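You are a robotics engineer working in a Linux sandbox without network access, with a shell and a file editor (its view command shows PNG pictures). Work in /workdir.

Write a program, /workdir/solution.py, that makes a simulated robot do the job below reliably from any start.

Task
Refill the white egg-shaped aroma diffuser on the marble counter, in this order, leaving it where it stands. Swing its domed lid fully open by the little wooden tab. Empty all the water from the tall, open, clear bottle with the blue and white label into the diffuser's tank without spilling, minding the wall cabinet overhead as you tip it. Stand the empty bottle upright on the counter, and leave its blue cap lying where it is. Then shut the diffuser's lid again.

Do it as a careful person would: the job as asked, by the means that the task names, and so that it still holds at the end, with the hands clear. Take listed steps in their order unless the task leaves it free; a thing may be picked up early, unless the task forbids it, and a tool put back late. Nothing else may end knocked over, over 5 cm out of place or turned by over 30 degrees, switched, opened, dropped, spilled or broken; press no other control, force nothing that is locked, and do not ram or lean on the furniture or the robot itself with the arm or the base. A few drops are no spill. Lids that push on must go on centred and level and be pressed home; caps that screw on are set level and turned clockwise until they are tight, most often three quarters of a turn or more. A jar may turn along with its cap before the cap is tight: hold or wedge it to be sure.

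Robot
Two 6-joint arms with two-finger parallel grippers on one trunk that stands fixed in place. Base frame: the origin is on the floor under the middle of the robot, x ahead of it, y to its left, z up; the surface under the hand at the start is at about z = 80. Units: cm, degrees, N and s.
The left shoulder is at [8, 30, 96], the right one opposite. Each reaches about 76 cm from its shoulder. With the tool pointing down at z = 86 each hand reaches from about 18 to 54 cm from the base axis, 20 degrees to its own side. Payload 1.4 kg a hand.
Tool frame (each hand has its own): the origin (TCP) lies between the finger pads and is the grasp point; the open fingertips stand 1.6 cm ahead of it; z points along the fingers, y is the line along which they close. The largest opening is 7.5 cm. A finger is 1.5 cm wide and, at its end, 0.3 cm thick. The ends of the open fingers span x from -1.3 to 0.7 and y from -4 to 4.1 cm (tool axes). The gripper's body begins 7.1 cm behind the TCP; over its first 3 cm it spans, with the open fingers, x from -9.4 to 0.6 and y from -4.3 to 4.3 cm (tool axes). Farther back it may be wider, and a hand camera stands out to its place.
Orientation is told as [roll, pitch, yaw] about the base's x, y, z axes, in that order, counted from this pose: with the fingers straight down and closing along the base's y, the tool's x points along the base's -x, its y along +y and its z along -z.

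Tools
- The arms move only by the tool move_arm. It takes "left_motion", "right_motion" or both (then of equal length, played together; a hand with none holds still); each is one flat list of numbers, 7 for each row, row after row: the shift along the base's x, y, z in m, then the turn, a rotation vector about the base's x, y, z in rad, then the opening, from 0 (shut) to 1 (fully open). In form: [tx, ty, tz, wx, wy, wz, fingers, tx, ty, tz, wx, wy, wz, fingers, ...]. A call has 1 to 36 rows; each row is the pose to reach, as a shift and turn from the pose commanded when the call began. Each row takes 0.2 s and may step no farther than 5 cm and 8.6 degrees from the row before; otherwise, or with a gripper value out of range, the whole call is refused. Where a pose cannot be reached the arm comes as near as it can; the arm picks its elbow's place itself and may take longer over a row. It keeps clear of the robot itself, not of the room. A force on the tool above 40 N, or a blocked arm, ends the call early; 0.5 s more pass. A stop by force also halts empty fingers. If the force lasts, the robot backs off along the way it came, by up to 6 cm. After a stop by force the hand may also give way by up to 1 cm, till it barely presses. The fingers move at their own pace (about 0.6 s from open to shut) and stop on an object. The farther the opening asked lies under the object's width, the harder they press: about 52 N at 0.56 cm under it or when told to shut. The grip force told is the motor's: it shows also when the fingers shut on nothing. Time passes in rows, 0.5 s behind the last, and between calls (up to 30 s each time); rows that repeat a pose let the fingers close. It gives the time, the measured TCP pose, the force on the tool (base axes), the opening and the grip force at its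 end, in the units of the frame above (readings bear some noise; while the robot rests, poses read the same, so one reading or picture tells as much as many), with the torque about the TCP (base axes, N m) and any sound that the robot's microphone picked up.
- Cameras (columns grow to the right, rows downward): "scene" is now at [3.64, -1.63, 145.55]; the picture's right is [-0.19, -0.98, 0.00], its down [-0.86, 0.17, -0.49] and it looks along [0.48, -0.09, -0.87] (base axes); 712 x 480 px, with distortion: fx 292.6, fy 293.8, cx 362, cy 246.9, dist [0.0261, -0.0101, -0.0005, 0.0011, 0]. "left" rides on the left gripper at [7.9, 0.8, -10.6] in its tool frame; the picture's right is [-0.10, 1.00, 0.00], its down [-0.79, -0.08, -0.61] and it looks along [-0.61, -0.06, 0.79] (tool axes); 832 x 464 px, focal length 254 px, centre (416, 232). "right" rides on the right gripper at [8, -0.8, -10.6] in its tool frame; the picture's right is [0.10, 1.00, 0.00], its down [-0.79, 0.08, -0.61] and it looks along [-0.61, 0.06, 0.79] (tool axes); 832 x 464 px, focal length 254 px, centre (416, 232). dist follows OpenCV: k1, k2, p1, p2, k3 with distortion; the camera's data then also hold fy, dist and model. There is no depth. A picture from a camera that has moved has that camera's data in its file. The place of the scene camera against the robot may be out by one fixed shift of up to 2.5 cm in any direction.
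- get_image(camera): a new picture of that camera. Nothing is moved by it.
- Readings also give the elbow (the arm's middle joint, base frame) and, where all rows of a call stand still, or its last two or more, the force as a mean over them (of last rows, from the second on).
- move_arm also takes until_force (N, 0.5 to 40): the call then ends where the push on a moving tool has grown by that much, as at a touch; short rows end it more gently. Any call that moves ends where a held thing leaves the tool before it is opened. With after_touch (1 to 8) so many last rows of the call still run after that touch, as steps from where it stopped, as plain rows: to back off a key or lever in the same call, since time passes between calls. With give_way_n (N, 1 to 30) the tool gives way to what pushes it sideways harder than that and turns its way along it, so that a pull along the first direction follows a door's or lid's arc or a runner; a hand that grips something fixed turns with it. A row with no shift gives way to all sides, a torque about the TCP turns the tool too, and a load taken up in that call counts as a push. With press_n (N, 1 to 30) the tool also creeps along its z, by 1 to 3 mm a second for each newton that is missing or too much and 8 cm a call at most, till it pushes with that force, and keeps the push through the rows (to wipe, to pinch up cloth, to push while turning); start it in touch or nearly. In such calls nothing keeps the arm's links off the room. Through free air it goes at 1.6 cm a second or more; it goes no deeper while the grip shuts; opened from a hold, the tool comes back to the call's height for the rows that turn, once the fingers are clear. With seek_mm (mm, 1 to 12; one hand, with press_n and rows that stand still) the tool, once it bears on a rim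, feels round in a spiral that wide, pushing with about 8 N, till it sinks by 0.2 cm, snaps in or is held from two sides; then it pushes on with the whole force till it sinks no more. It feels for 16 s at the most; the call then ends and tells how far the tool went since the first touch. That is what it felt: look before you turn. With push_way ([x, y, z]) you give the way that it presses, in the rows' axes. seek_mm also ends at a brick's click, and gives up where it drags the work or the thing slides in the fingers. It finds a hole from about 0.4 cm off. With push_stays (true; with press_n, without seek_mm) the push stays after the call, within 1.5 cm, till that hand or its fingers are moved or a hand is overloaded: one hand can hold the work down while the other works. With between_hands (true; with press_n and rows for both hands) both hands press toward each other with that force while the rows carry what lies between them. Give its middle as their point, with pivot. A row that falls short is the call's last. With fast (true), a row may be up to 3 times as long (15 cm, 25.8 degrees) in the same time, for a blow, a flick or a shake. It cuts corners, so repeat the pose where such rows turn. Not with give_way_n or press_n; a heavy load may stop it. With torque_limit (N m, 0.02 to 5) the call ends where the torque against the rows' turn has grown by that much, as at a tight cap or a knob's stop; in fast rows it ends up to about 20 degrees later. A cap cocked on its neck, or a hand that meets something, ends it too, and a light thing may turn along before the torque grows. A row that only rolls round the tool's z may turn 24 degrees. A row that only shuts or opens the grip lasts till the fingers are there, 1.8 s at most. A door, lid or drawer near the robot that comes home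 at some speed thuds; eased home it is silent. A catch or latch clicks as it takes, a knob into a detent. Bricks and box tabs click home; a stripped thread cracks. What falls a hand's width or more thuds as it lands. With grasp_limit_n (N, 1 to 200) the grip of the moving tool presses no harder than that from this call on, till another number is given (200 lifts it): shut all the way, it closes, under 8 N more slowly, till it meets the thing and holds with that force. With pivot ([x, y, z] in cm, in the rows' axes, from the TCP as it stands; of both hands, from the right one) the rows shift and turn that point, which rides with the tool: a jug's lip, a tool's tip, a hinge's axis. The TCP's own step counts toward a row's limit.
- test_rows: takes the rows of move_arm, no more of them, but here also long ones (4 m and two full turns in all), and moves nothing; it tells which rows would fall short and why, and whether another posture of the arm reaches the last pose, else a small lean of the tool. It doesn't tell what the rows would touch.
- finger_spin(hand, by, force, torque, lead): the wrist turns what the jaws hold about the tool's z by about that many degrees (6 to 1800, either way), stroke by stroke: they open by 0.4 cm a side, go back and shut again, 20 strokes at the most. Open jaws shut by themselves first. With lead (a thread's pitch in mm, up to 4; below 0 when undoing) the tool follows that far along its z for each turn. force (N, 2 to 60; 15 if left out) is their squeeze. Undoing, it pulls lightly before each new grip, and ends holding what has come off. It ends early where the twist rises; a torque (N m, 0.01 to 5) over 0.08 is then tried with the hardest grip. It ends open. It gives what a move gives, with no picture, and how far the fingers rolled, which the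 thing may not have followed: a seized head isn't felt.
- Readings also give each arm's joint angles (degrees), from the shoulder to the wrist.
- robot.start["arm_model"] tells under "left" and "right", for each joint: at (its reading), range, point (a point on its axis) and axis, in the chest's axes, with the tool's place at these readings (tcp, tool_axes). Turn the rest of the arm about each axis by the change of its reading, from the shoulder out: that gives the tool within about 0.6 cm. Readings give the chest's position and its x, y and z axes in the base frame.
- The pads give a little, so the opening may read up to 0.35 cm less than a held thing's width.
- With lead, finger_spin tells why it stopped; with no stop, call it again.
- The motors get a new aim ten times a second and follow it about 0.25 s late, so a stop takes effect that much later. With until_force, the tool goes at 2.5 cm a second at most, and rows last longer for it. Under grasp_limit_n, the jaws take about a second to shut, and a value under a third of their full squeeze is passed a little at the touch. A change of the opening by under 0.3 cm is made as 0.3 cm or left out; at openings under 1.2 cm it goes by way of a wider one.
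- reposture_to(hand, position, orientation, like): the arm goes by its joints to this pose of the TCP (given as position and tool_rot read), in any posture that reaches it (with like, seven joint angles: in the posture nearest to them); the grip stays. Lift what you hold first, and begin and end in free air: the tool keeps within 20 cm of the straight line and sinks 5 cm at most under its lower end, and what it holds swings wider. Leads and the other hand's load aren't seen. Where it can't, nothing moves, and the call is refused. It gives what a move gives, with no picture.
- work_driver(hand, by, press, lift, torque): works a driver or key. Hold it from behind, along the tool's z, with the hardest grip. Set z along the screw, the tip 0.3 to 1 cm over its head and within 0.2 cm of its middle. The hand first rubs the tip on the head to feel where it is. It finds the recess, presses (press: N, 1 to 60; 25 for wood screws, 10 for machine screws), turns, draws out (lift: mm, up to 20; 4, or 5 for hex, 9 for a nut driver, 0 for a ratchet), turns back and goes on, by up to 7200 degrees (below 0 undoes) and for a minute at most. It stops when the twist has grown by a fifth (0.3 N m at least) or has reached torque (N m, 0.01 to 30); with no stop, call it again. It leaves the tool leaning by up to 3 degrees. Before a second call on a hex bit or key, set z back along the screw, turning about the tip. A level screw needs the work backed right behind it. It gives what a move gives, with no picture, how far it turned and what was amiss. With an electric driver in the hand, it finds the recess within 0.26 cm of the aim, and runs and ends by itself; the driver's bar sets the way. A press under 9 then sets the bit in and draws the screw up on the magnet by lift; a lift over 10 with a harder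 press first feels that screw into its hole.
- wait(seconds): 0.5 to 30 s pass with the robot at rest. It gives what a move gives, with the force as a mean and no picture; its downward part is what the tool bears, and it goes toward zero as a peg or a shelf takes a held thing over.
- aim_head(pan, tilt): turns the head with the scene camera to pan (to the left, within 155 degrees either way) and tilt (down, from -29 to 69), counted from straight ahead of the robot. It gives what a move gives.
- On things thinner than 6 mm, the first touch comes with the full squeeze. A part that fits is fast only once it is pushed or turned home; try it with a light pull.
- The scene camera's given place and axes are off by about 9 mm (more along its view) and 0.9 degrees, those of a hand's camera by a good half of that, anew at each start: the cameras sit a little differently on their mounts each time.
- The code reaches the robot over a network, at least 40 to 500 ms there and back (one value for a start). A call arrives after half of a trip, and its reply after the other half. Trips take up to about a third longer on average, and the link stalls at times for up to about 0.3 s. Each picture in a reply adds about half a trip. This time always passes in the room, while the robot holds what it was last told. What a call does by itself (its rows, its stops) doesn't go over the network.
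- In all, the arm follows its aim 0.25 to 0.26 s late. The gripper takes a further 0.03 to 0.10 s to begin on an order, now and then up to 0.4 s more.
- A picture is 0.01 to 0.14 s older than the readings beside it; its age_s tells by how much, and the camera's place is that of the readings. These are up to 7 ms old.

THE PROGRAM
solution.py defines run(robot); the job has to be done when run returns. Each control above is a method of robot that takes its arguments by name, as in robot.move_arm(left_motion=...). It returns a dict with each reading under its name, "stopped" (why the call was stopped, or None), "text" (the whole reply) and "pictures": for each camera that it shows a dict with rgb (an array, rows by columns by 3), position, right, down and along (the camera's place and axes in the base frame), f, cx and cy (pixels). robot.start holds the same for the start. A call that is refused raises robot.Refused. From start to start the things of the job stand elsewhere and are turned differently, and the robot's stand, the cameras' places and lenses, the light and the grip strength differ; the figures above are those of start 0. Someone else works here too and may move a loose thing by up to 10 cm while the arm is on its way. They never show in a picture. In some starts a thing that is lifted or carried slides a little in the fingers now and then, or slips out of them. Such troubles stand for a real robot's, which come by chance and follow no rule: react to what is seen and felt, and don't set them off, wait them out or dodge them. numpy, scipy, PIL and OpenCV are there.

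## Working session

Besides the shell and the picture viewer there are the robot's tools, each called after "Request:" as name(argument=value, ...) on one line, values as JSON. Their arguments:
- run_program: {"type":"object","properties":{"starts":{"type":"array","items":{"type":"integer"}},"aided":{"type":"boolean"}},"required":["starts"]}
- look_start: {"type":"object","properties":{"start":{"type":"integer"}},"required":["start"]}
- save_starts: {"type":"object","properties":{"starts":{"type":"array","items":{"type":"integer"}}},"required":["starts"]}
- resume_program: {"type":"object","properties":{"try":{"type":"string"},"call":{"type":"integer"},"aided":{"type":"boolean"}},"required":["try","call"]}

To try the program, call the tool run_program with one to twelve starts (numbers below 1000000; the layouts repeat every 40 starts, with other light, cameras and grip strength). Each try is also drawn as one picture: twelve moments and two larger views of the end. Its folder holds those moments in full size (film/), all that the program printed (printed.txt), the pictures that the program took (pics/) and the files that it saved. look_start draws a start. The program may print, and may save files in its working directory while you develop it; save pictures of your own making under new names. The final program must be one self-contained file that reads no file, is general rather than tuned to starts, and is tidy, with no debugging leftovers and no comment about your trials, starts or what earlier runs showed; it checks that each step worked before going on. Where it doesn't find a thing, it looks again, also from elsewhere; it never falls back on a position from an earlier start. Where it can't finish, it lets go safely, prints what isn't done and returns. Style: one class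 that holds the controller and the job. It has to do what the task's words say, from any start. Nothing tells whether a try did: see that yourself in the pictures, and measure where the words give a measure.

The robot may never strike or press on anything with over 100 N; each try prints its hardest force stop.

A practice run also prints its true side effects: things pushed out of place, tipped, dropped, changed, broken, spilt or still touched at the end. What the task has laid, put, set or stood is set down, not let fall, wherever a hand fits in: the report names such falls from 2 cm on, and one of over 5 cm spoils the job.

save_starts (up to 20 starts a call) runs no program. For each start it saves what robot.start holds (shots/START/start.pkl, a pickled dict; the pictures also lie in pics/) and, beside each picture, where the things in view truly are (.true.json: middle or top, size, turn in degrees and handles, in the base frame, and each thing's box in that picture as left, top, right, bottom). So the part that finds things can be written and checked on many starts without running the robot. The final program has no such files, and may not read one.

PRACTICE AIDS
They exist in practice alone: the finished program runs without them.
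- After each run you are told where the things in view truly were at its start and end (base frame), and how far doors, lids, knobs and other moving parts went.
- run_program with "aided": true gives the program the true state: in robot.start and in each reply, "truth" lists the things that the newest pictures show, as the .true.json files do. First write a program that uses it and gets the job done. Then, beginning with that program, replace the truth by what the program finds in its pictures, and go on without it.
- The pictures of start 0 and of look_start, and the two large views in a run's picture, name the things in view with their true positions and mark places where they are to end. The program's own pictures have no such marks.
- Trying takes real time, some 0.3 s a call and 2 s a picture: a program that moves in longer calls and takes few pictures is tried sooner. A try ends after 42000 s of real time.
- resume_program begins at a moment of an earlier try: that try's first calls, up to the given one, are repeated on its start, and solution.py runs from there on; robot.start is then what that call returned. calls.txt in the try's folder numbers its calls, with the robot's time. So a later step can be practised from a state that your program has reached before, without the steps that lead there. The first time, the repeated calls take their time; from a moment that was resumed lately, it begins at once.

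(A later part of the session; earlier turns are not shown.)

```bash
cd /workdir && cat src/00_head.py
```

```text
"""Refill the aroma diffuser: open its lid, empty the bottle into it, stand the bottle up, shut the lid.

Lengths are in cm and angles in radians. One Kalman filter holds where the things are and how far
the arms and cameras are from their readings; it is fed by fitting outlines to the pictures. Every
motion is planned with the arm's own kinematics against a model of the room.
"""
import math
from types import SimpleNamespace

import cv2
import numpy as np
from scipy.ndimage import distance_transform_edt, grey_erosion, map_coordinates
from scipy.spatial.transform import Rotation

DEG = math.pi / 180
UP = np.array([0.0, 0.0, 1.0])
HANDS = ("right", "left")
CAMERAS = ("scene",) + HANDS
OTHER = {"right": "left", "left": "right"}
SIDE = {"right": 1, "left": -1}
THINGS = ("bottle", "diffuser")

# The arm, from the shoulder out.
ARM_BASE = {hand: np.array([6.0, -30.0 * side, 96.0]) for hand, side in SIDE.items()}
SHOULDER, UPPER_ARM, FOREARM, WRIST, HAND, CRANK = 2.0, 26.4, 25.22, 7.4, 16.62, 4.4
FOREARM_BEND = 13.76 * DEG
JOINT_LOW = np.radians([-140, -84, 24, -86, 8, -116])
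JOINT_HIGH = np.radians([140, 114, 166, 86, 172, 116])
# How far friction makes each joint trail its command, and how much more for each cm of reach.
JOINT_FRICTION = np.radians([[0.2, 0, 0.5, 0.33, 0.24, 0.28], [0, 0.019, 0, 0, 0, 0]])
# The trunk's platform and shoulders as boxes (middle, half size), alike to the left and right.
TRUNK = np.array([[[0, 0, 80], [17.0, 43, 6.5]], [[0, 30, 80], [11.5, 4.5, 21]]])
REST = np.radians([-4, -36, 119, 62, 90, 0])
# Where the head looks, and how the arms are turned from their rest, to see the counter anew.
LOOKS = ((-12, 50, [0, 0, 0, 0, 0, 0]), (-25, 56, [14, 0, -6, 4, 0, 0]), (0, 46, [4, -6, 0, -6, -15, 0]))
TOOL_DOWN = np.diag([-1.0, 1.0, -1.0])
FULL_OPENING, LONGEST_STRIDE = 7.5, 3.5
CAMERA_PLACE = {"right": np.array([8.02, -0.75, -10.52]), "left": np.array([7.91, 0.86, -10.63])}
CAMERA_AXES = {hand: np.array([[0.0975 * side, 0.9952, 0.0], [-0.7871, 0.0771 * side, -0.612],
                               [-0.6091, 0.0596 * side, 0.7908]]).T for hand, side in SIDE.items()}
# A finger's outline as its own camera sees it (tool axes, y counted outward from the pad).
FINGER_OUTLINE = np.array([[-3.51, 0, -2.4], [-0.7, 0, 1.6], [0.59, 0, 1.6], [0.59, 0.26, 1.6],
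                           [0.71, 0.66, -1.22], [0.74, 1.88, -4.2]])
FINGER_HULL = np.vstack([FINGER_OUTLINE, [[0.8, 2.6, -5.4], [0.8, 2.6, -6.5], [0.8, 0, -6.5], [-5, 0, -4]]])
PALM_HULL = np.array([[x, y, z] for x in (-9.2, 0.8) for y in (-4.5, 4.5) for z in (-5.4, -8.3)])
# Points on the ends of the shut fingers.
FINGERTIP = np.array([0.0, 0.0, 1.6])
FINGERTIP_POINTS = np.array([[0.6 - share * (1.3 + 0.7 * back), side * (0.26 + 0.145 * back), 1.6 - back]
                             for back in (0, 0.25, 0.5, 0.8, 1.1, 1.5, 1.9, 2.4, 3.0, 3.8)
                             for share in (0, 0.3, 0.65, 1) for side in (1, -1)])
# Balls (x, y, z, radius) that hold a finger and the rest of the hand; the first of them are the fingers' ends.
FINGER_BALLS = np.array([[-0.45, 0.13, 1.35, 0.3], [0.35, 0.13, 1.35, 0.3], [-1.3, 0.2, 0, 0.45], [0.3, 0.2, 0, 0.45],
                         [-2.3, 0.35, -1.5, 0.6], [0.2, 0.35, -1.5, 0.6], [-3.3, 0.6, -3.2, 0.9],
                         [-0.1, 0.7, -3.2, 1.0], [-0.4, 1.3, -5.2, 1.4], [-4.2, 1.3, -5, 1.4], [-7.7, 1.2, -5.3, 1.5]])
TIP_BALLS = 14
HAND_BALLS = np.array([[x, y, -7.2, 1.8] for x in (-7.8, -4.3, -0.7) for y in (-3.2, 0, 3.2)]
                      + [[-4.4, 0, z, 3.1] for z in (-10.5, -13.5, -16.5)]
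                      + [[8.6, 0, -11.8, 2.6], [4.8, 0, -12.6, 1.8], [1.2, 0, -13, 1.8]])

# The furniture, and the centimetre grid on which the things that stand about are mapped.
COUNTER, COUNTER_DEPTH = 80.0, 55.0
MAP_CORNER, MAP_SIZE = np.array([15.0, -62.0, COUNTER]), (72, 112, 40)
TILE_HEIGHT, TALLEST = 15.08, 24.0
CABINET_HEIGHT, CABINET_DEPTH = 50.0, 25.0
SOCKET_HEIGHT, PLUGS_HALF = 22.0, np.array([4.0, 6.0, 3.2])
TILE_THICKNESS = 0.8

# The diffuser as (radius, height) profiles; its x axis points from the hinge to the tab.
FOOT_PROFILE = np.array([[5.34, 0.0], [6.08, 1.2], [5.9, 3.6]])
BODY_PROFILE = np.array([[5.28, 3.6], [5.56, 5.5], [5.22, 8.3], [4.63, 11.0]])
DOME_PROFILE = np.array([[4.62, 11.05], [3.25, 12.9], [1.8, 13.65], [0.3, 14.1]])
HINGE = np.array([-4.8, 0.0, 11.1])
TAB_MIDDLE, TAB_HALF = np.array([4.94, 0.0, 11.5]), np.array([0.79, 1.11, 0.18])
# Where its cord turns toward the socket.
CORD_LOOP = np.array([-10.0, 0.0, 2.5])
LID_OPEN, OPEN_WITHIN, SHUT_WITHIN = 105 * DEG, 7 * DEG, 3.5 * DEG
# Ways to touch the lid: at a spot of the dome or (None) at the tab, with shut fingers (0) or one open finger.
LIFTING = ((None, 0), (None, 1), (None, -1))
SHUTTING = (((2.0, 0.0), 0), ((1.5, 3.0), 0), ((1.5, -3.0), 0)) + LIFTING
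DIFFUSER_SPREAD = [2.5, 2.5, 0.15, 1.3 * DEG, 1.3 * DEG, 0.25]

# The bottle: its profile, and the heights of its blue band, label line and neck ring.
BOTTLE_RADIUS, BOTTLE_HEIGHT, NECK_RADIUS = 3.39, 18.8, 1.51
BOTTLE_PROFILE = np.array([[3.4, 0.0], [3.4, 13.5], [1.5, 18.8]])
BOTTLE_BALLS = np.array([[0, 0, 2.4, 3.8], [0, 0, 5.5, 3.7], [0, 0, 8.5, 3.7], [0, 0, 11.5, 3.7], [0, 0, 15, 2.7],
                         [0, 0, 17.6, 1.8]])
BAND_LOW, BAND_HIGH, LABEL_TOP, NECK_RING = 2.49, 4.12, 11.45, 17.31
LIP = np.array([1.25, 0.0, BOTTLE_HEIGHT])
BOTTLE_SPREAD = [2.5, 2.5, 0.03, 0.003, 0.003]
# How far a thing may have been nudged on the counter, and the bottle may have slid in the fingers.
NUDGE = {"diffuser": np.array([0.9, 0.9, 0, 0.005, 0.005, 0.05]), "bottle": np.array([0.9, 0.9, 0, 0, 0])}
SLIP, SLIDES = np.array([1.2, 0.05, 0.8, 5 * DEG, 8 * DEG]), (0, 2, 4, -2)
# Ways to hold it (the tool's dip, the height of the grip), and from how far behind and above the hand may come.
GRIPS = ((13 * DEG, 9.1), (18 * DEG, 7.8), (7 * DEG, 10.4))
APPROACHES = ((7.0, 1.5), (5.0, 6.0))
LIFT, SQUEEZE = 4.0, 20
# The pour: the tilt; how far the lip stays short of the tank's middle, and over its rim; how much it draws
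# back for each cm that it has to be higher; how much that matters, as a longer fall splashes; and how
# little room will do round the balls that stand for the hand and the bottle.
POUR = np.array([[0, 11, 12, 0, 0.1, 0.5],
                 [15, 8.7, 10.8, 0, 0.1, 0.5],
                 [30, 6.2, 8.7, 0, 0.1, 0.5],
                 [44, 4.0, 6.5, 0, 0.1, 0.5],
                 [56, 2.7, 5.2, 0, 0.1, 0.5],
                 [68, 1.6, 4.3, 0, 0.1, 0.3],
                 [80, 0.6, 3.2, 0.1, 0.6, -0.2],
                 [92, 0.1, 2.4, 0.3, 3.5, -0.6],
                 [102, 0.7, 2.1, 0.45, 4, -0.6],
                 [109, 0.5, 1.9, 0.35, 2.5, -0.6],
                 [115, 0.35, 1.8, 0.2, 0.8, -0.2],
                 [120, 0.15, 1.8, 0.1, 0.3, 0],
                 [125, 0.05, 1.8, 0.1, 0.15, 0.2],
                 [129, 0, 1.8, 0.1, 0.1, 0.2]]) * [DEG, 1, 1, 1, 1, 1]
# The tilts at which the aim is checked while no water runs yet, and then the tilt row by row:
# in one brisk sweep, as a thin stream splashes.
DRY_TILTS = np.radians([44, 68])
WET_TILTS = np.radians(np.r_[69, 71, 74, np.linspace(78, 103, 6), 107, 109, 110, 111, 112, np.linspace(113.6, 129, 8)])
# The soft arm rises as the water leaves, so it aims that much lower.
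RELIEF = np.interp(WET_TILTS, np.radians([93, 107]), [0, 0.5])
DRAINED = 124 * DEG

# Plans that cost less than EASY need no better; those over FEASIBLE touch something or overrun a joint.
EASY, FEASIBLE = 2.5, 50
MOST_STEPS = 18

# Kinds of outline, told along the outline's outward normal.
COOLER, WARMER, BLUE_LINE, ANY_EDGE, TILE_EDGE, BRIGHTER = range(6)
# The rings round the bottle: radius, height, number of points and kind.
BOTTLE_RINGS = ((BOTTLE_RADIUS, BAND_LOW, 48, COOLER), (BOTTLE_RADIUS, BAND_HIGH, 48, WARMER),
                (BOTTLE_RADIUS, LABEL_TOP, 48, BLUE_LINE), (NECK_RADIUS, NECK_RING, 24, BLUE_LINE))


def unit(v):
    return v / (np.linalg.norm(v, axis=-1, keepdims=True) + 1e-12)


def about(axis, angle):
    """Rotation matrices about the x (0), y (1) or z (2) axis."""
    angle = np.asarray(angle, float)
    i, j = (axis + 1) % 3, (axis + 2) % 3
    m = np.zeros(angle.shape + (3, 3))
    m[..., axis, axis] = 1
    m[..., i, i] = m[..., j, j] = np.cos(angle)
    m[..., j, i] = np.sin(angle)
    m[..., i, j] = -m[..., j, i]
    return m


def turn(vector):
    """The rotation matrices of rotation vectors."""
    return Rotation.from_rotvec(vector).as_matrix()


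def turn_vector(matrix):
    return Rotation.from_matrix(matrix).as_rotvec()


def tilted(xy):
    return turn([xy[0], xy[1], 0.0])


def rotate(matrix, vector):
    return np.einsum("...ij,...j->...i", matrix, vector)


def along(points, at):
    """Places on the broken lines through rows of points, with at running from 0 to 1."""
    at = np.asarray(at) * (points.shape[-2] - 1)
    k = np.minimum(at.astype(int), points.shape[-2] - 2)
    return points[..., k, :] + (points[..., k + 1, :] - points[..., k, :]) * (at - k)[..., None]


def paced(points, lengths, at):
    """Places on a broken line whose legs count for these lengths, with at running from 0 to 1."""
    return along(points, np.interp(at, np.r_[0, np.cumsum(lengths)] / lengths.sum(), np.linspace(0, 1, len(points))))


def tool_axes(heading, dip, roll):
    """Axes of a tool that points at a heading, dips under the level and is rolled about its fingers."""
    return about(2, heading) @ about(1, np.asarray(dip) - math.pi / 2) @ TOOL_DOWN @ about(2, roll)


def circle(radius, height, count=32):
    a = np.arange(count) * 2 * math.pi / count
    return np.column_stack([radius * np.cos(a), radius * np.sin(a), np.full(count, height)])


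def revolve(profile):
    return np.vstack([circle(r, z) for r, z in profile])


def profile_distance(profile, points):
    """Signed distance, a little short at the edges, from the convex solid that a profile sweeps out."""
    r, z = np.hypot(points[..., 0], points[..., 1]), points[..., 2]
    side = -np.inf
    for (r0, z0), (r1, z1) in zip(profile[:-1], profile[1:]):
        side = np.maximum(side, ((r - r0) * (z1 - z0) - (z - z0) * (r1 - r0)) / math.hypot(r1 - r0, z1 - z0))
    return np.maximum(side, np.maximum(profile[0, 1] - z, z - profile[-1, 1]))


def box_distance(middle, half, points):
    d = np.abs(points - middle) - half
    return np.linalg.norm(np.maximum(d, 0), axis=-1) + np.minimum(d.max(-1), 0)


def forward(hand, q):
    """The joints' places and the tool's pose for joint angles q (any leading shape)."""
    side, q = SIDE[hand], np.asarray(q, float)
    swing = about(2, side * q[..., 0])
    pitch = q[..., 1] + q[..., 2] + q[..., 3]
    shoulder = ARM_BASE[hand] + SHOULDER * swing[..., 0]
    elbow = shoulder + UPPER_ARM * (swing @ about(1, q[..., 1]))[..., 2]
    wrist = elbow + FOREARM * (swing @ about(1, q[..., 1] + q[..., 2] - FOREARM_BEND))[..., 2]
    link = swing @ about(1, pitch)
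    knuckle = wrist + WRIST * link[..., 2]
    axes = link @ about(0, side * (q[..., 4] - math.pi / 2)) @ about(2, side * q[..., 5])
    tcp = knuckle + HAND * axes[..., 2] + CRANK * axes[..., 0]
    return SimpleNamespace(shoulder=shoulder, elbow=elbow, wrist=wrist, knuckle=knuckle,
                           motor=-link[..., 0], tcp=tcp, axes=axes)


def inverse(hand, tcp, axes):
    """Joint angles for tool poses; a pose out of reach gets an elbow angle below its range."""
    side = SIDE[hand]
    w = tcp - HAND * axes[..., 2] - CRANK * axes[..., 0] - ARM_BASE[hand]
    swing = np.arctan2(w[..., 1], w[..., 0])
    local = about(2, -swing) @ axes
    z, x = local[..., 2], local[..., 0]
    pitch = np.arctan2(z[..., 0], z[..., 2]) % (2 * math.pi)
    u = np.hypot(w[..., 0], w[..., 1]) - SHOULDER - WRIST * np.sin(pitch)
    v = w[..., 2] - WRIST * np.cos(pitch)
    c = (u * u + v * v - UPPER_ARM ** 2 - FOREARM ** 2) / (2 * UPPER_ARM * FOREARM)
    bend = np.arccos(np.clip(c, -1, 1))
    lift = np.arctan2(u, v) - np.arctan2(FOREARM * np.sin(bend), UPPER_ARM + FOREARM * np.cos(bend))
    elbow = bend + FOREARM_BEND - np.maximum(c - 1, 0)
    x0 = np.stack([np.cos(pitch), np.zeros_like(pitch), -np.sin(pitch)], -1)
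    roll = np.arctan2((x * np.cross(z, x0)).sum(-1), (x * x0).sum(-1))
    return np.stack([side * swing, lift, elbow, pitch - lift - elbow,
                     math.pi / 2 - side * np.arcsin(np.clip(z[..., 1], -1, 1)), side * roll], -1)


def strides(hand, path):
    """How far the tool goes from each posture to the next; a turn of 2 degrees counts for about a cm."""
    arm = forward(hand, path)
    turns = np.linalg.norm(turn_vector(arm.axes[1:] @ arm.axes[:-1].transpose(0, 2, 1)), axis=1)
    return np.maximum(np.linalg.norm(np.diff(arm.tcp, axis=0), axis=1), turns * 28)


def friction(q):
    """How far each joint may trail its command in a posture."""
    arm = forward("right", q)
    return JOINT_FRICTION[0] + JOINT_FRICTION[1] * np.linalg.norm((arm.knuckle - arm.shoulder)[:2])


def joint_room(q):
    """How far the joint nearest to an end of its range is from it."""
    return np.minimum(q - JOINT_LOW, JOINT_HIGH - q).min(-1)


def shortfall(value, wanted, leeway=0.0):
    """A cost that grows as a margin is used up, and is unbearable once its leeway is gone too."""
    return 4 * np.maximum(1 - value / wanted, 0) ** 2 + 120 * np.maximum(-value / wanted, 0) + 1000 * (value < -leeway)


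def cheapest_path(layers, toll):
    """The cheapest way through layers of costs on a grid, by one cell a layer at most; toll is by axis."""
    offsets = np.indices((3,) * len(toll)) - 1
    fees = np.tensordot(toll, np.abs(offsets), 1)
    totals = [layers[0]]
    for layer in layers[1:]:
        totals.append(layer + grey_erosion(totals[-1], structure=-fees, mode="nearest"))
    cells = [np.array(np.unravel_index(np.argmin(totals[-1]), layers[0].shape))]
    for total in totals[-2::-1]:
        near = np.clip(cells[-1] + offsets.reshape(len(toll), -1).T, 0, np.array(total.shape) - 1)
        cells.append(near[np.argmin(total[tuple(near.T)] + fees.ravel())])
    return np.array(cells[::-1]), totals[-1].min() / len(layers)


def smoothed(points, cost):
    """A path with its corners rounded off as far as that costs little."""
    limit = cost(points) + 0.25
    for _ in range(12):
        rounder = np.vstack([points[0], (points[:-2] + 4 * points[1:-1] + points[2:]) / 6, points[-1]])
        if cost(rounder) > limit:
            break
        points = rounder
    return points


def grid(*axes):
    return np.stack(np.meshgrid(*axes, indexing="ij"), -1)


class DiffuserRefill:
    """The controller and the job. A step that does not go as planned raises RuntimeError and is tried anew."""

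    def __init__(self, robot):
        self.robot = robot
        self.random = np.random.default_rng(0)
        self.joints, self.width = {}, {}
        self.read(robot.start)
        self.command = {hand: self.joints[hand].copy() for hand in HANDS}
        self.sag = {hand: np.zeros(6) for hand in HANDS}
        self.opening = {hand: FULL_OPENING for hand in HANDS}
        self.pictured_at = {hand: self.joints[hand].copy() for hand in HANDS}
        self.holder = None
        self.home = None
        self.pour_cost = 0.0
        self.lid_touched = self.emptied = False
        self.setbacks = 0
        self.unseen = {name: 0 for name in THINGS}
        self.stops = {hand: [] for hand in HANDS}
        self.grip_axes = np.eye(3)
        self.clutter = np.full(MAP_SIZE, 50.0)
        self.side_wall = -45.0
        self.start_filter()
```

```bash
cd /workdir && cat src/40_job.py
```

```text
    # ------------------------------------------------------------------ getting about and looking

    def go(self, hand, goal, watching=()):
        """Take an empty hand to a posture, looking on the way whether some things have stayed put."""
        if np.abs(goal - self.joints[hand]).max() < 2 * DEG:
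            return
        path = self.route(hand, self.joints[hand], goal, np.full(6, 14 * DEG))
        near = np.argmax([self.apart(hand, q, goal) < 10 for q in path]) if watching else 0
        if near:
            self.follow(hand, path[:near])
            for name in watching:
                self.confirm(name, "scene", hand, needed=False)
        self.follow(hand, path[near:])

    def withdraw(self, hand, rest=REST):
        """Get an empty hand out from among the things and back to its rest."""
        q = self.joints[hand]
        if self.gaps(hand, q) < 1:
            self.follow(hand, self.shifted(hand, q, self.way_out(hand, q)), 4.0)
        self.go(hand, rest)
        self.grip(hand, 0)

    def draw_back(self):
        """Learn enough of the cameras and the room to leave the start, and lift the hands off the counter."""
        for hand in HANDS:
            self.search_fingers(self.view(hand, self.robot.start["pictures"].get(hand)))
        self.read(self.robot.aim_head(pan=LOOKS[0][0], tilt=LOOKS[0][1]))
        view = self.view("scene")
        self.search_walls(view)
        for name in THINGS:
            self.search(view, name)
        for hand in HANDS:
            arm = forward(hand, self.joints[hand])
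            self.follow(hand, self.joints[hand] - [0, 9 / np.linalg.norm(arm.tcp - arm.shoulder), 0, 0, 0, 0])
            self.grip(hand, 0)

    def locate(self, name, views):
        """Find a thing in any of some pictures, where it was or elsewhere."""
        return any(find(view, name) for view in views for find in (self.track, self.search))

    def survey(self):
        """With the hands at rest, find the diffuser, its lid's angle, the bottle, the walls and the clutter."""
        pan, tilt, turned = LOOKS[self.setbacks % len(LOOKS)]
        for hand in HANDS:
            self.withdraw(hand, REST + np.radians(turned))
        self.read(self.robot.aim_head(pan=pan, tilt=tilt))
        views = [self.view(camera) for camera in CAMERAS]
        for name in THINGS:
            self.unseen[name] = 0 if self.locate(name, views) else self.unseen[name] + 1
            done_without = name == "bottle" and self.emptied and self.unseen[name] >= len(LOOKS)
            if self.unseen[name] and not done_without:
                raise RuntimeError(f"the {name} is not to be seen")
        self.search_walls(views[0])
        doubts = self.cov.copy()
        for view in views[1:]:
            self.track(view, "diffuser")
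        self.cov = doubts
        seen = self.search_lid(views)
        for view in views:
            self.track(view, "diffuser")
        self.map_clutter(views)
        self.note("survey", "right")
        if not seen:
            raise RuntimeError("the lid's tab is not to be seen")

    def confirm(self, name, *cameras, needed=True):
        """Make sure, by the first camera that shows it, that a thing is still where it was.

        Unless a sight of it is needed, a thing that is hidden from all of them passes too.
        """
        place, views = getattr(self, name)()[0], []
        for camera in cameras:
            views.append(self.view(camera))
            if self.track(views[-1], name):
                if np.linalg.norm(getattr(self, name)()[0] - place) < 2:
                    return
                break
        else:
            if not needed and all(self.hides(view, name) for view in views):
                return
            any(self.search(view, name) for view in views + [self.view("scene")])
        raise RuntimeError(f"the {name} is not where it was")

    def close_in(self, hand, name, posture, tolerance):
        """Go to a posture that hangs on where a thing is, looking at the thing till the hand is there."""
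        for _ in range(2):
            self.follow(hand, posture(), 4.0)
            self.settle(hand, posture())
            self.confirm(name, hand, "scene", OTHER[hand], needed=False)
            self.note("close in", hand, 0, posture())
            if self.miss(hand, posture()) < tolerance:
                return

    # ------------------------------------------------------------------ the lid

    def swing_lid(self, start, end, clearance, press):
        """Push the lid with the fingertips, from some cm short of it at one angle to some cm beyond it at another."""
        plan = self.plan_swing(start, end)
        hand, present = plan.hand, self.get("lid")[0]
        self.note("plan", plan)
        if plan.cost > FEASIBLE:
            raise RuntimeError("the lid is out of reach")

        def ready(angle=start):
            return self.swing_postures(plan, [angle], -clearance)[0]

        self.grip(hand, plan.opening)
        near, far = self.way_out(hand, ready())
        self.go(hand, self.shifted(hand, ready(), far), THINGS)
        self.confirm("diffuser", hand, "scene", OTHER[hand])
        self.close_in(hand, "diffuser", lambda: self.shifted(hand, ready(), near), 0.4)
        self.close_in(hand, "diffuser", ready, 0.22)
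        self.lid_touched = True
        self.loosen("diffuser", 0.25 * NUDGE["diffuser"])
        for last, angle in zip(plan.angles, plan.angles[1:]):
            path = self.swing_postures(plan, [(last + angle) / 2, angle])
            self.push(hand, path, 4, 4.0 if angle else 1.0)
            if plan.way * (angle - present) > 0 and not self.lid_follows(angle, plan.way):
                self.stops[hand].append(path[-1])
                raise RuntimeError("the fingertips came off the lid")
        self.push(hand, self.swing_postures(plan, [end, end], [0, press]), 2, 1.5)
        self.follow(hand, ready(end), 4.0)
        self.follow(hand, self.shifted(hand, ready(end), self.way_out(hand, ready(end))), 4.0)

    def open_lid(self):
        """Lift the lid by its tab; if it is ajar, the fingertips go in well under it."""
        self.swing_lid(max(self.get("lid")[0] - 18 * DEG, 0), min(self.fully_open() + 3 * DEG, LID_OPEN), 0.5, 0.4)

    def shut_lid(self):
        """Ease the lid home; one that was left just ajar is pressed harder."""
        angle = self.get("lid")[0]
        self.swing_lid(angle, 0.0, 0.6, 0.8 if angle > 20 * DEG else 2.0)

    # ------------------------------------------------------------------ the bottle

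    def take_bottle(self):
        """Take the bottle with the hand and grip that also suit the pour, and lift it."""
        best = SimpleNamespace(cost=FEASIBLE, hand=None)
        for hand in HANDS:
            for held in map(self.held_by, GRIPS):
                (cost,), (approach,) = self.standing_costs(hand, held, self.bottle()[0][None, :2])
                if cost + 1 < best.cost:
                    pour_cost = self.plan_pour(hand, held).cost
                    if cost + pour_cost < best.cost:
                        best = SimpleNamespace(cost=cost + pour_cost, hand=hand, held=held, approach=approach)
                        self.pour_cost = pour_cost
        self.note("plan", best)
        if best.hand is None:
            raise RuntimeError("no hand can both take and pour the bottle")
        hand, (heading, length, _) = best.hand, best.approach

        def ready(share=0.0):
            return self.beside(hand, best.held, self.bottle()[0], best.approach, share)

        self.grip(hand, FULL_OPENING)
        self.go(hand, ready(1), ("bottle",))
        self.confirm("bottle", hand, "scene")
        self.close_in(hand, "bottle", lambda: ready(3.9 / length), 0.4)
        self.close_in(hand, "bottle", ready, 0.35)
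        self.grip(hand, 0, grasp_limit_n=SQUEEZE)
        self.read(self.robot.wait(seconds=0.5))
        tcp, tool = self.tool(hand)
        self.home = self.bottle()[0]
        self.holder, self.grip_axes = hand, tool.T @ about(2, heading)
        self.reset("bottle", [*((self.home - tcp) @ tool), 0, 0], [0.3, 0.3, 0.3, 2 * DEG, 2 * DEG])
        self.check_hold()
        self.lift_to(self.home + LIFT * UP, heading)
        self.check_hold()
        self.note("lifted", hand)

    def check_hold(self):
        """Make sure that the bottle is in the fingers, and tell whether a camera sees how it sits there."""
        hand = self.holder
        if abs(self.width[hand] - 2 * BOTTLE_RADIUS) > 1.5:
            self.let_go()
            raise RuntimeError("the bottle is not in the fingers")
        self.loosen("bottle", 0.2 * SLIP)
        return any(self.track(self.view(camera), "bottle") for camera in (hand, "scene", OTHER[hand]))

    def let_go(self):
        hand, place = self.holder, self.bottle()[0]
        self.holder = None
        self.reset("bottle", [*place[:2], 0, 0, 0], np.multiply(BOTTLE_SPREAD, [0.2, 0.2, 1, 1, 1]))
        self.grip(hand, FULL_OPENING)
        self.sag[hand] = np.zeros(6)

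    def lift_to(self, foot, heading, settle=True):
        """Raise or lower the bottle, upright, on a straight line."""
        hand = self.holder
        path = self.holding(hand, self.bottle_in_hand(), np.linspace(self.bottle()[0], foot, 4)[1:], about(2, heading))
        self.follow(hand, path, 3.0)
        if settle:
            self.settle(hand, path[-1], 0.25)

    def carry(self, foot, heading):
        """Take the bottle, upright, to a place."""
        hand, held, (start, axes) = self.holder, self.bottle_in_hand(), self.bottle()
        path = self.route(hand, np.r_[start, math.atan2(axes[1, 0], axes[0, 0])], np.r_[foot, heading], [5, 5, 4, 0.25],
                          lambda p: self.holding(hand, held, p[..., :3], about(2, p[..., 3])))
        self.follow(hand, path, 8.0)
        self.check_hold()

    def pour(self):
        """Tip the bottle over the tank, stage by stage, till it has drained, and right it again."""
        hand = self.holder
        seen = self.check_hold()
        plan = self.plan_pour(hand, self.bottle_in_hand())
        self.note("plan", plan)
        if not seen or plan.cost > min(1.5 * self.pour_cost + 4 + 2 * self.setbacks, FEASIBLE):
            self.stand_bottle()
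            raise RuntimeError("the bottle can't be poured as it is held")

        def postures(tilts, lower=0.0):
            at = np.interp(tilts, POUR[:, 0], np.linspace(0, 1, len(POUR)))
            stages = along(POUR, at)
            stages[:, 2] -= lower
            return self.pour_postures(hand, self.bottle_in_hand(), stages, along(plan.choices, at))

        arm, reached = self.arm(hand, postures([0])[0]), 0.0
        self.carry(arm.tcp + arm.axes @ self.bottle_in_hand()[0], plan.choices[0, 0])
        self.confirm("diffuser", hand, "scene", OTHER[hand])
        try:
            for tilt in DRY_TILTS:
                self.follow(hand, postures(np.linspace(reached, tilt, 11)[1:]), 6.0)
                reached = tilt
                if not self.check_hold():
                    raise RuntimeError("the bottle sits differently in the fingers")
                self.confirm("diffuser", "scene", OTHER[hand], hand, needed=False)
                self.settle(hand, postures([tilt])[0], 0.4)
                self.note("pour", hand, tilt / DEG, postures([tilt])[0])
            self.note_sag(hand)
            self.sweep(hand, postures(WET_TILTS, RELIEF))
            self.read(self.robot.wait(seconds=3))
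            self.note("pour", hand, 127, postures(WET_TILTS)[-1])
            self.emptied = self.check_hold() and self.bottle_tilt() > DRAINED
        finally:
            if self.holder:
                self.follow(hand, postures(np.linspace(self.bottle_tilt(), 0, 41)), 9.0)

    def stand_bottle(self):
        """Set the bottle down upright, where it stood or else on the nearest free spot, and draw the fingers off it."""
        hand = self.holder
        self.check_hold()
        foot, approach = self.choose_spot(hand)
        heading = approach[0]
        self.carry(foot + LIFT * UP, heading)
        self.lift_to(foot + 1.2 * UP, heading)
        self.check_hold()
        self.lift_to(foot - 0.4 * UP, heading, settle=False)
        self.note("down", hand)
        held = self.bottle_in_hand()
        self.let_go()
        self.follow(hand, self.beside(hand, held, self.bottle()[0], approach, [0.25, 0.5, 0.75, 1]), 4.0)
        self.confirm("bottle", hand, "scene")
        self.note("stood", hand)

    def choose_spot(self, hand):
        """A place for the bottle, near where it stood and clear of the hand that shuts the lid, and the way off it."""
        places = self.home[:2] + grid(*[np.arange(-18, 19, 3.0)] * 2).reshape(-1, 2)
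        balls = np.column_stack([places, np.full(len(places), COUNTER)])[:, None] + BOTTLE_BALLS[:, :3]
        plan = self.plan_swing(LID_OPEN, 0.0, bottle=False)
        centres, radii = self.spheres(self.arm(plan.hand, self.swing_postures(plan, plan.angles)), plan.opening)
        sweep = (np.linalg.norm(balls[:, :, None, None] - centres, axis=-1) - radii).min((2, 3))
        room = (np.minimum(self.from_clutter(balls) + 2, self.from_diffuser(balls)) - BOTTLE_BALLS[:, 3]).min(1)
        room = np.minimum(room, places[:, 0] - self.get("wall")[0] + COUNTER_DEPTH - BOTTLE_RADIUS + 2)
        costs, approaches = self.standing_costs(hand, self.bottle_in_hand(), places)
        away = np.linalg.norm(places - self.home[:2], axis=1)
        in_the_way = np.maximum(4 - (sweep - BOTTLE_BALLS[:, 3]).min(1), 0)
        costs += shortfall(room - 1, 3.0) + 2 * in_the_way ** 2 + 0.3 * away + 3 * (away > 0)
        best = np.argmin(costs)
        return np.r_[places[best], COUNTER], approaches[best]

    # ------------------------------------------------------------------ the job

    def next_step(self):
        angle = self.get("lid")[0]
        if self.holder:
            return self.stand_bottle if self.emptied else self.pour
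        if not self.emptied:
            return self.take_bottle if angle > self.fully_open() - OPEN_WITHIN else self.open_lid
        return self.shut_lid if angle > SHUT_WITHIN else None

    def refill(self):
        """Take step after step, each chosen by what is seen, till the job is done or has failed too often."""
        self.attempt(self.draw_back)
        for _ in range(MOST_STEPS):
            if self.holder or self.attempt(self.survey):
                step = self.next_step()
                if step is None:
                    break
                self.attempt(step)
        else:
            self.give_up()
        self.report()

    def attempt(self, step, *arguments):
        try:
            step(*arguments)
            return True
        except (RuntimeError, ValueError, self.robot.Refused) as trouble:
            print(f"Setback: {trouble}.")
            self.note("setback", trouble)
            self.setbacks += 1
            return False

    def give_up(self):
        """Put down what is held, clear the hands away and see how things stand."""
        for _ in range(3):
            if self.holder:
                self.attempt(self.stand_bottle)
        if not self.holder:
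            self.attempt(self.survey)

    def report(self):
        undone = [text for text, still in (("the bottle is not emptied", not self.emptied),
                                           ("the bottle is not seen standing", self.holder or self.unseen["bottle"]),
                                           ("the diffuser is not to be seen", self.unseen["diffuser"]),
                                           ("the lid is not shut", self.get("lid")[0] > SHUT_WITHIN)) if still]
        if undone:
            print(f"Not done: {', '.join(undone)}.")
        else:
            print("The diffuser is refilled and shut, and the bottle stands on the counter.")
```

```bash
cd /workdir/dev && export OMP_NUM_THREADS=1 && cat aim.py && python aim.py 029 034; cat fine.py
```

```text
"true aim against the believed one, at the pour's notes"
import re,sys,glob,numpy as np
for f in sorted(glob.glob('/workdir/runs/0[23][0-9]*/notes.txt')):
    if f.split('/')[3][:3] not in sys.argv[1:]: continue
    o=[]
    for l in open(f):
        if ' plan  ' in l: P=eval(l[l.index('[[',5):])
        if ' pour ' in l and ' 44 ' not in l[:22]:
            V=[np.array(re.split('[ ,]+',v.strip()),float) for v in re.findall(r'\[([-0-9., ]+)\]',l)[1:]]; tt,te=map(float,re.search(r'B .*?\] (\d+) / .*?\] (\d+)',l).groups())
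            a=np.radians(sum(P[1 if te<80 else 2 if te<115 else 4][:2])); e=np.array([np.cos(a),np.sin(a)]); d=V[2][:2]-V[0][:2]-V[3][:2]+V[1]
            lip=lambda t:np.array([9.4*np.sin(t)+1.25*np.cos(t),9.4*np.cos(t)-1.25*np.sin(t)]); dl=lip(np.radians(tt))-lip(np.radians(te))
            o.append('%3d: far %5.2f side %5.2f up %5.2f tilt %2d'%(te,d@e+dl[0],d@[-e[1],e[0]],V[2][2]-V[3][2]+dl[1],tt-te))
    print(f.split('/')[3].ljust(13),' | '.join(o))
029_start104   68: far  0.19 side -0.70 up -0.40 tilt  0 | 129: far -0.38 side -0.84 up -0.50 tilt  0
029_start105   68: far  0.09 side -0.41 up -0.76 tilt  1 | 129: far -0.22 side -0.89 up -0.51 tilt  1
029_start108   68: far  0.55 side  0.33 up -0.50 tilt  0 | 129: far -0.33 side  0.42 up -0.40 tilt  0
029_start113   68: far  0.06 side  0.59 up  0.06 tilt -1 | 128: far -0.07 side  0.72 up -0.20 tilt  0
029_start81    68: far  0.21 side  0.51 up -0.76 tilt  1 | 129: far -0.65 side  0.55 up -0.61 tilt  1
029_start82    68: far  0.09 side -0.09 up  0.42 tilt -2 | 129: far  0.38 side -0.15 up -0.19 tilt -1
029_start85    67: far  0.01 side -0.20 up  0.22 tilt -2 | 129: far  0.20 side -0.40 up -0.17 tilt -2
029_start87    68: far  0.15 side -0.62 up -0.20 tilt  0 | 129: far  0.20 side -0.46 up -0.30 tilt  0
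029_start90    68: far  0.17 side -0.19 up  0.58 tilt -3 | 129: far  0.98 side  0.35 up -0.25 tilt -3
029_start91    68: far  0.34 side  0.32 up -0.14 tilt -1 | 129: far  0.06 side  0.41 up -0.50 tilt  0
029_start94    69: far -0.31 side -0.07 up  0.26 tilt -1 | 129: far -0.05 side  0.10 up  0.11 tilt -1
029_start96    68: far  0.34 side -0.29 up -0.70 tilt  0 | 129: far -0.34 side -0.62 up -0.60 tilt  0
034_start121   68: far  0.30 side  0.40 up -0.30 tilt  0 | 107: far  0.05 side  0.72 up -0.15 tilt -1 | 129: far -0.15 side  0.65 up -0.09 tilt -1
034_start126   68: far -0.16 side -0.10 up  0.58 tilt -3 | 107: far  0.17 side -0.10 up  0.36 tilt -3 | 129: far  0.26 side  0.03 up  0.25 tilt -3
034_start131   68: far  0.22 side  0.46 up -0.50 tilt  0 | 108: far -0.02 side  0.41 up -0.30 tilt  0 | 129: far -0.17 side  0.47 up -0.50 tilt  0
"fine clearance of hand and bottle from the tank's wall and lid along the planned pour"
from off import *
def hand_points(half=3.25):
    P=[]
    for z in np.r_[np.linspace(1.6,-5,23),-5.5,-6]:
        x0=np.interp(-z,[-1.6,2.4,4,5],[-.5,-4.2,-6.2,-9.2]); t=np.interp(-z,[-1.6,1,3,5.2],[.15,.55,1.3,2.5])
        for x in np.linspace(x0,.8,2+int(3*(.8-x0))):
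            for y in (half,half+t/2,half+t): P+=[[x,y,z],[x,-y,z]]
    P+=[[x,y,z] for x in np.linspace(-9.2,.6,25) for y in np.linspace(-4.5,4.5,19) for z in (-6,-7.1,-8.3)]
    P+=[[-4.4+2.8*np.cos(a),2.8*np.sin(a),z] for a in np.arange(0,6.28,.3) for z in np.arange(-19.5,-8,.7)]
    return np.array(P)
HP=hand_points(); zz=np.linspace(3,18.8,33); BP=revolve(np.column_stack([np.interp(zz,*BOTTLE_PROFILE.T[::-1]),zz]))
def shell(j,P):
    o,A=j.diffuser(); b=(P-o)@A; r=np.hypot(b[:,0],b[:,1]); z=b[:,2]
    zs=np.linspace(5.5,11,23); rs=np.interp(zs,*BODY_PROFILE.T[::-1])-.15
    return (np.hypot(r[:,None]-rs,z[:,None]-zs).min(1)-.15)
def fine(j,h,held,plan,T,relief=0.):
    at=np.interp(T,POUR[:,0],np.linspace(0,1,len(POUR))); S=along(POUR,at); S[:,2]-=relief; out=[]
    for q in j.pour_postures(h,held,S,along(plan.choices,at)):
        a=j.arm(h,q); H=a.tcp+HP@a.axes.T; B=a.tcp+(held[0]+BP@held[1].T)@a.axes.T
        out.append([shell(j,H).min(),shell(j,B).min(),min(j.from_lid(H).min(),j.from_lid(B).min()),j.gaps(h,q,width=2*BOTTLE_RADIUS,held=held,pouring=True),q[2]/DEG])
    return np.array(out).T
T=np.radians([68,80,86,92,97,102,107,110,115,120,129])
if __name__=='__main__':
  for s in map(int,sys.argv[1:]):
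    j,_=ideal(s); j.reset('lid',j.fully_open(),[1]); best=(1e9,)
    for h in HANDS:
        for g,held in enumerate(map(j.held_by,GRIPS)):
            c=j.standing_costs(h,held,j.bottle()[0][None,:2])[0][0]
            if c+1<best[0]:
                p=j.plan_pour(h,held); best=min(best,(c+p.cost,h,g,held,p))
    c,h,g,held,p=best; F=fine(j,h,held,p,T)
    print('%2d %s g%d %.1f'%(s,h[0],g,p.cost),'side %3.0f'%(p.choices[8,1]/DEG),'extra',p.choices[[7,8,9,11],2].round(1),' '.join('%s %4.1f@%3.0f'%(n,f.min(),T[f.argmin()]/DEG) for n,f in zip(('hand','bot','lid','ball','elb'),F)),flush=True)
```

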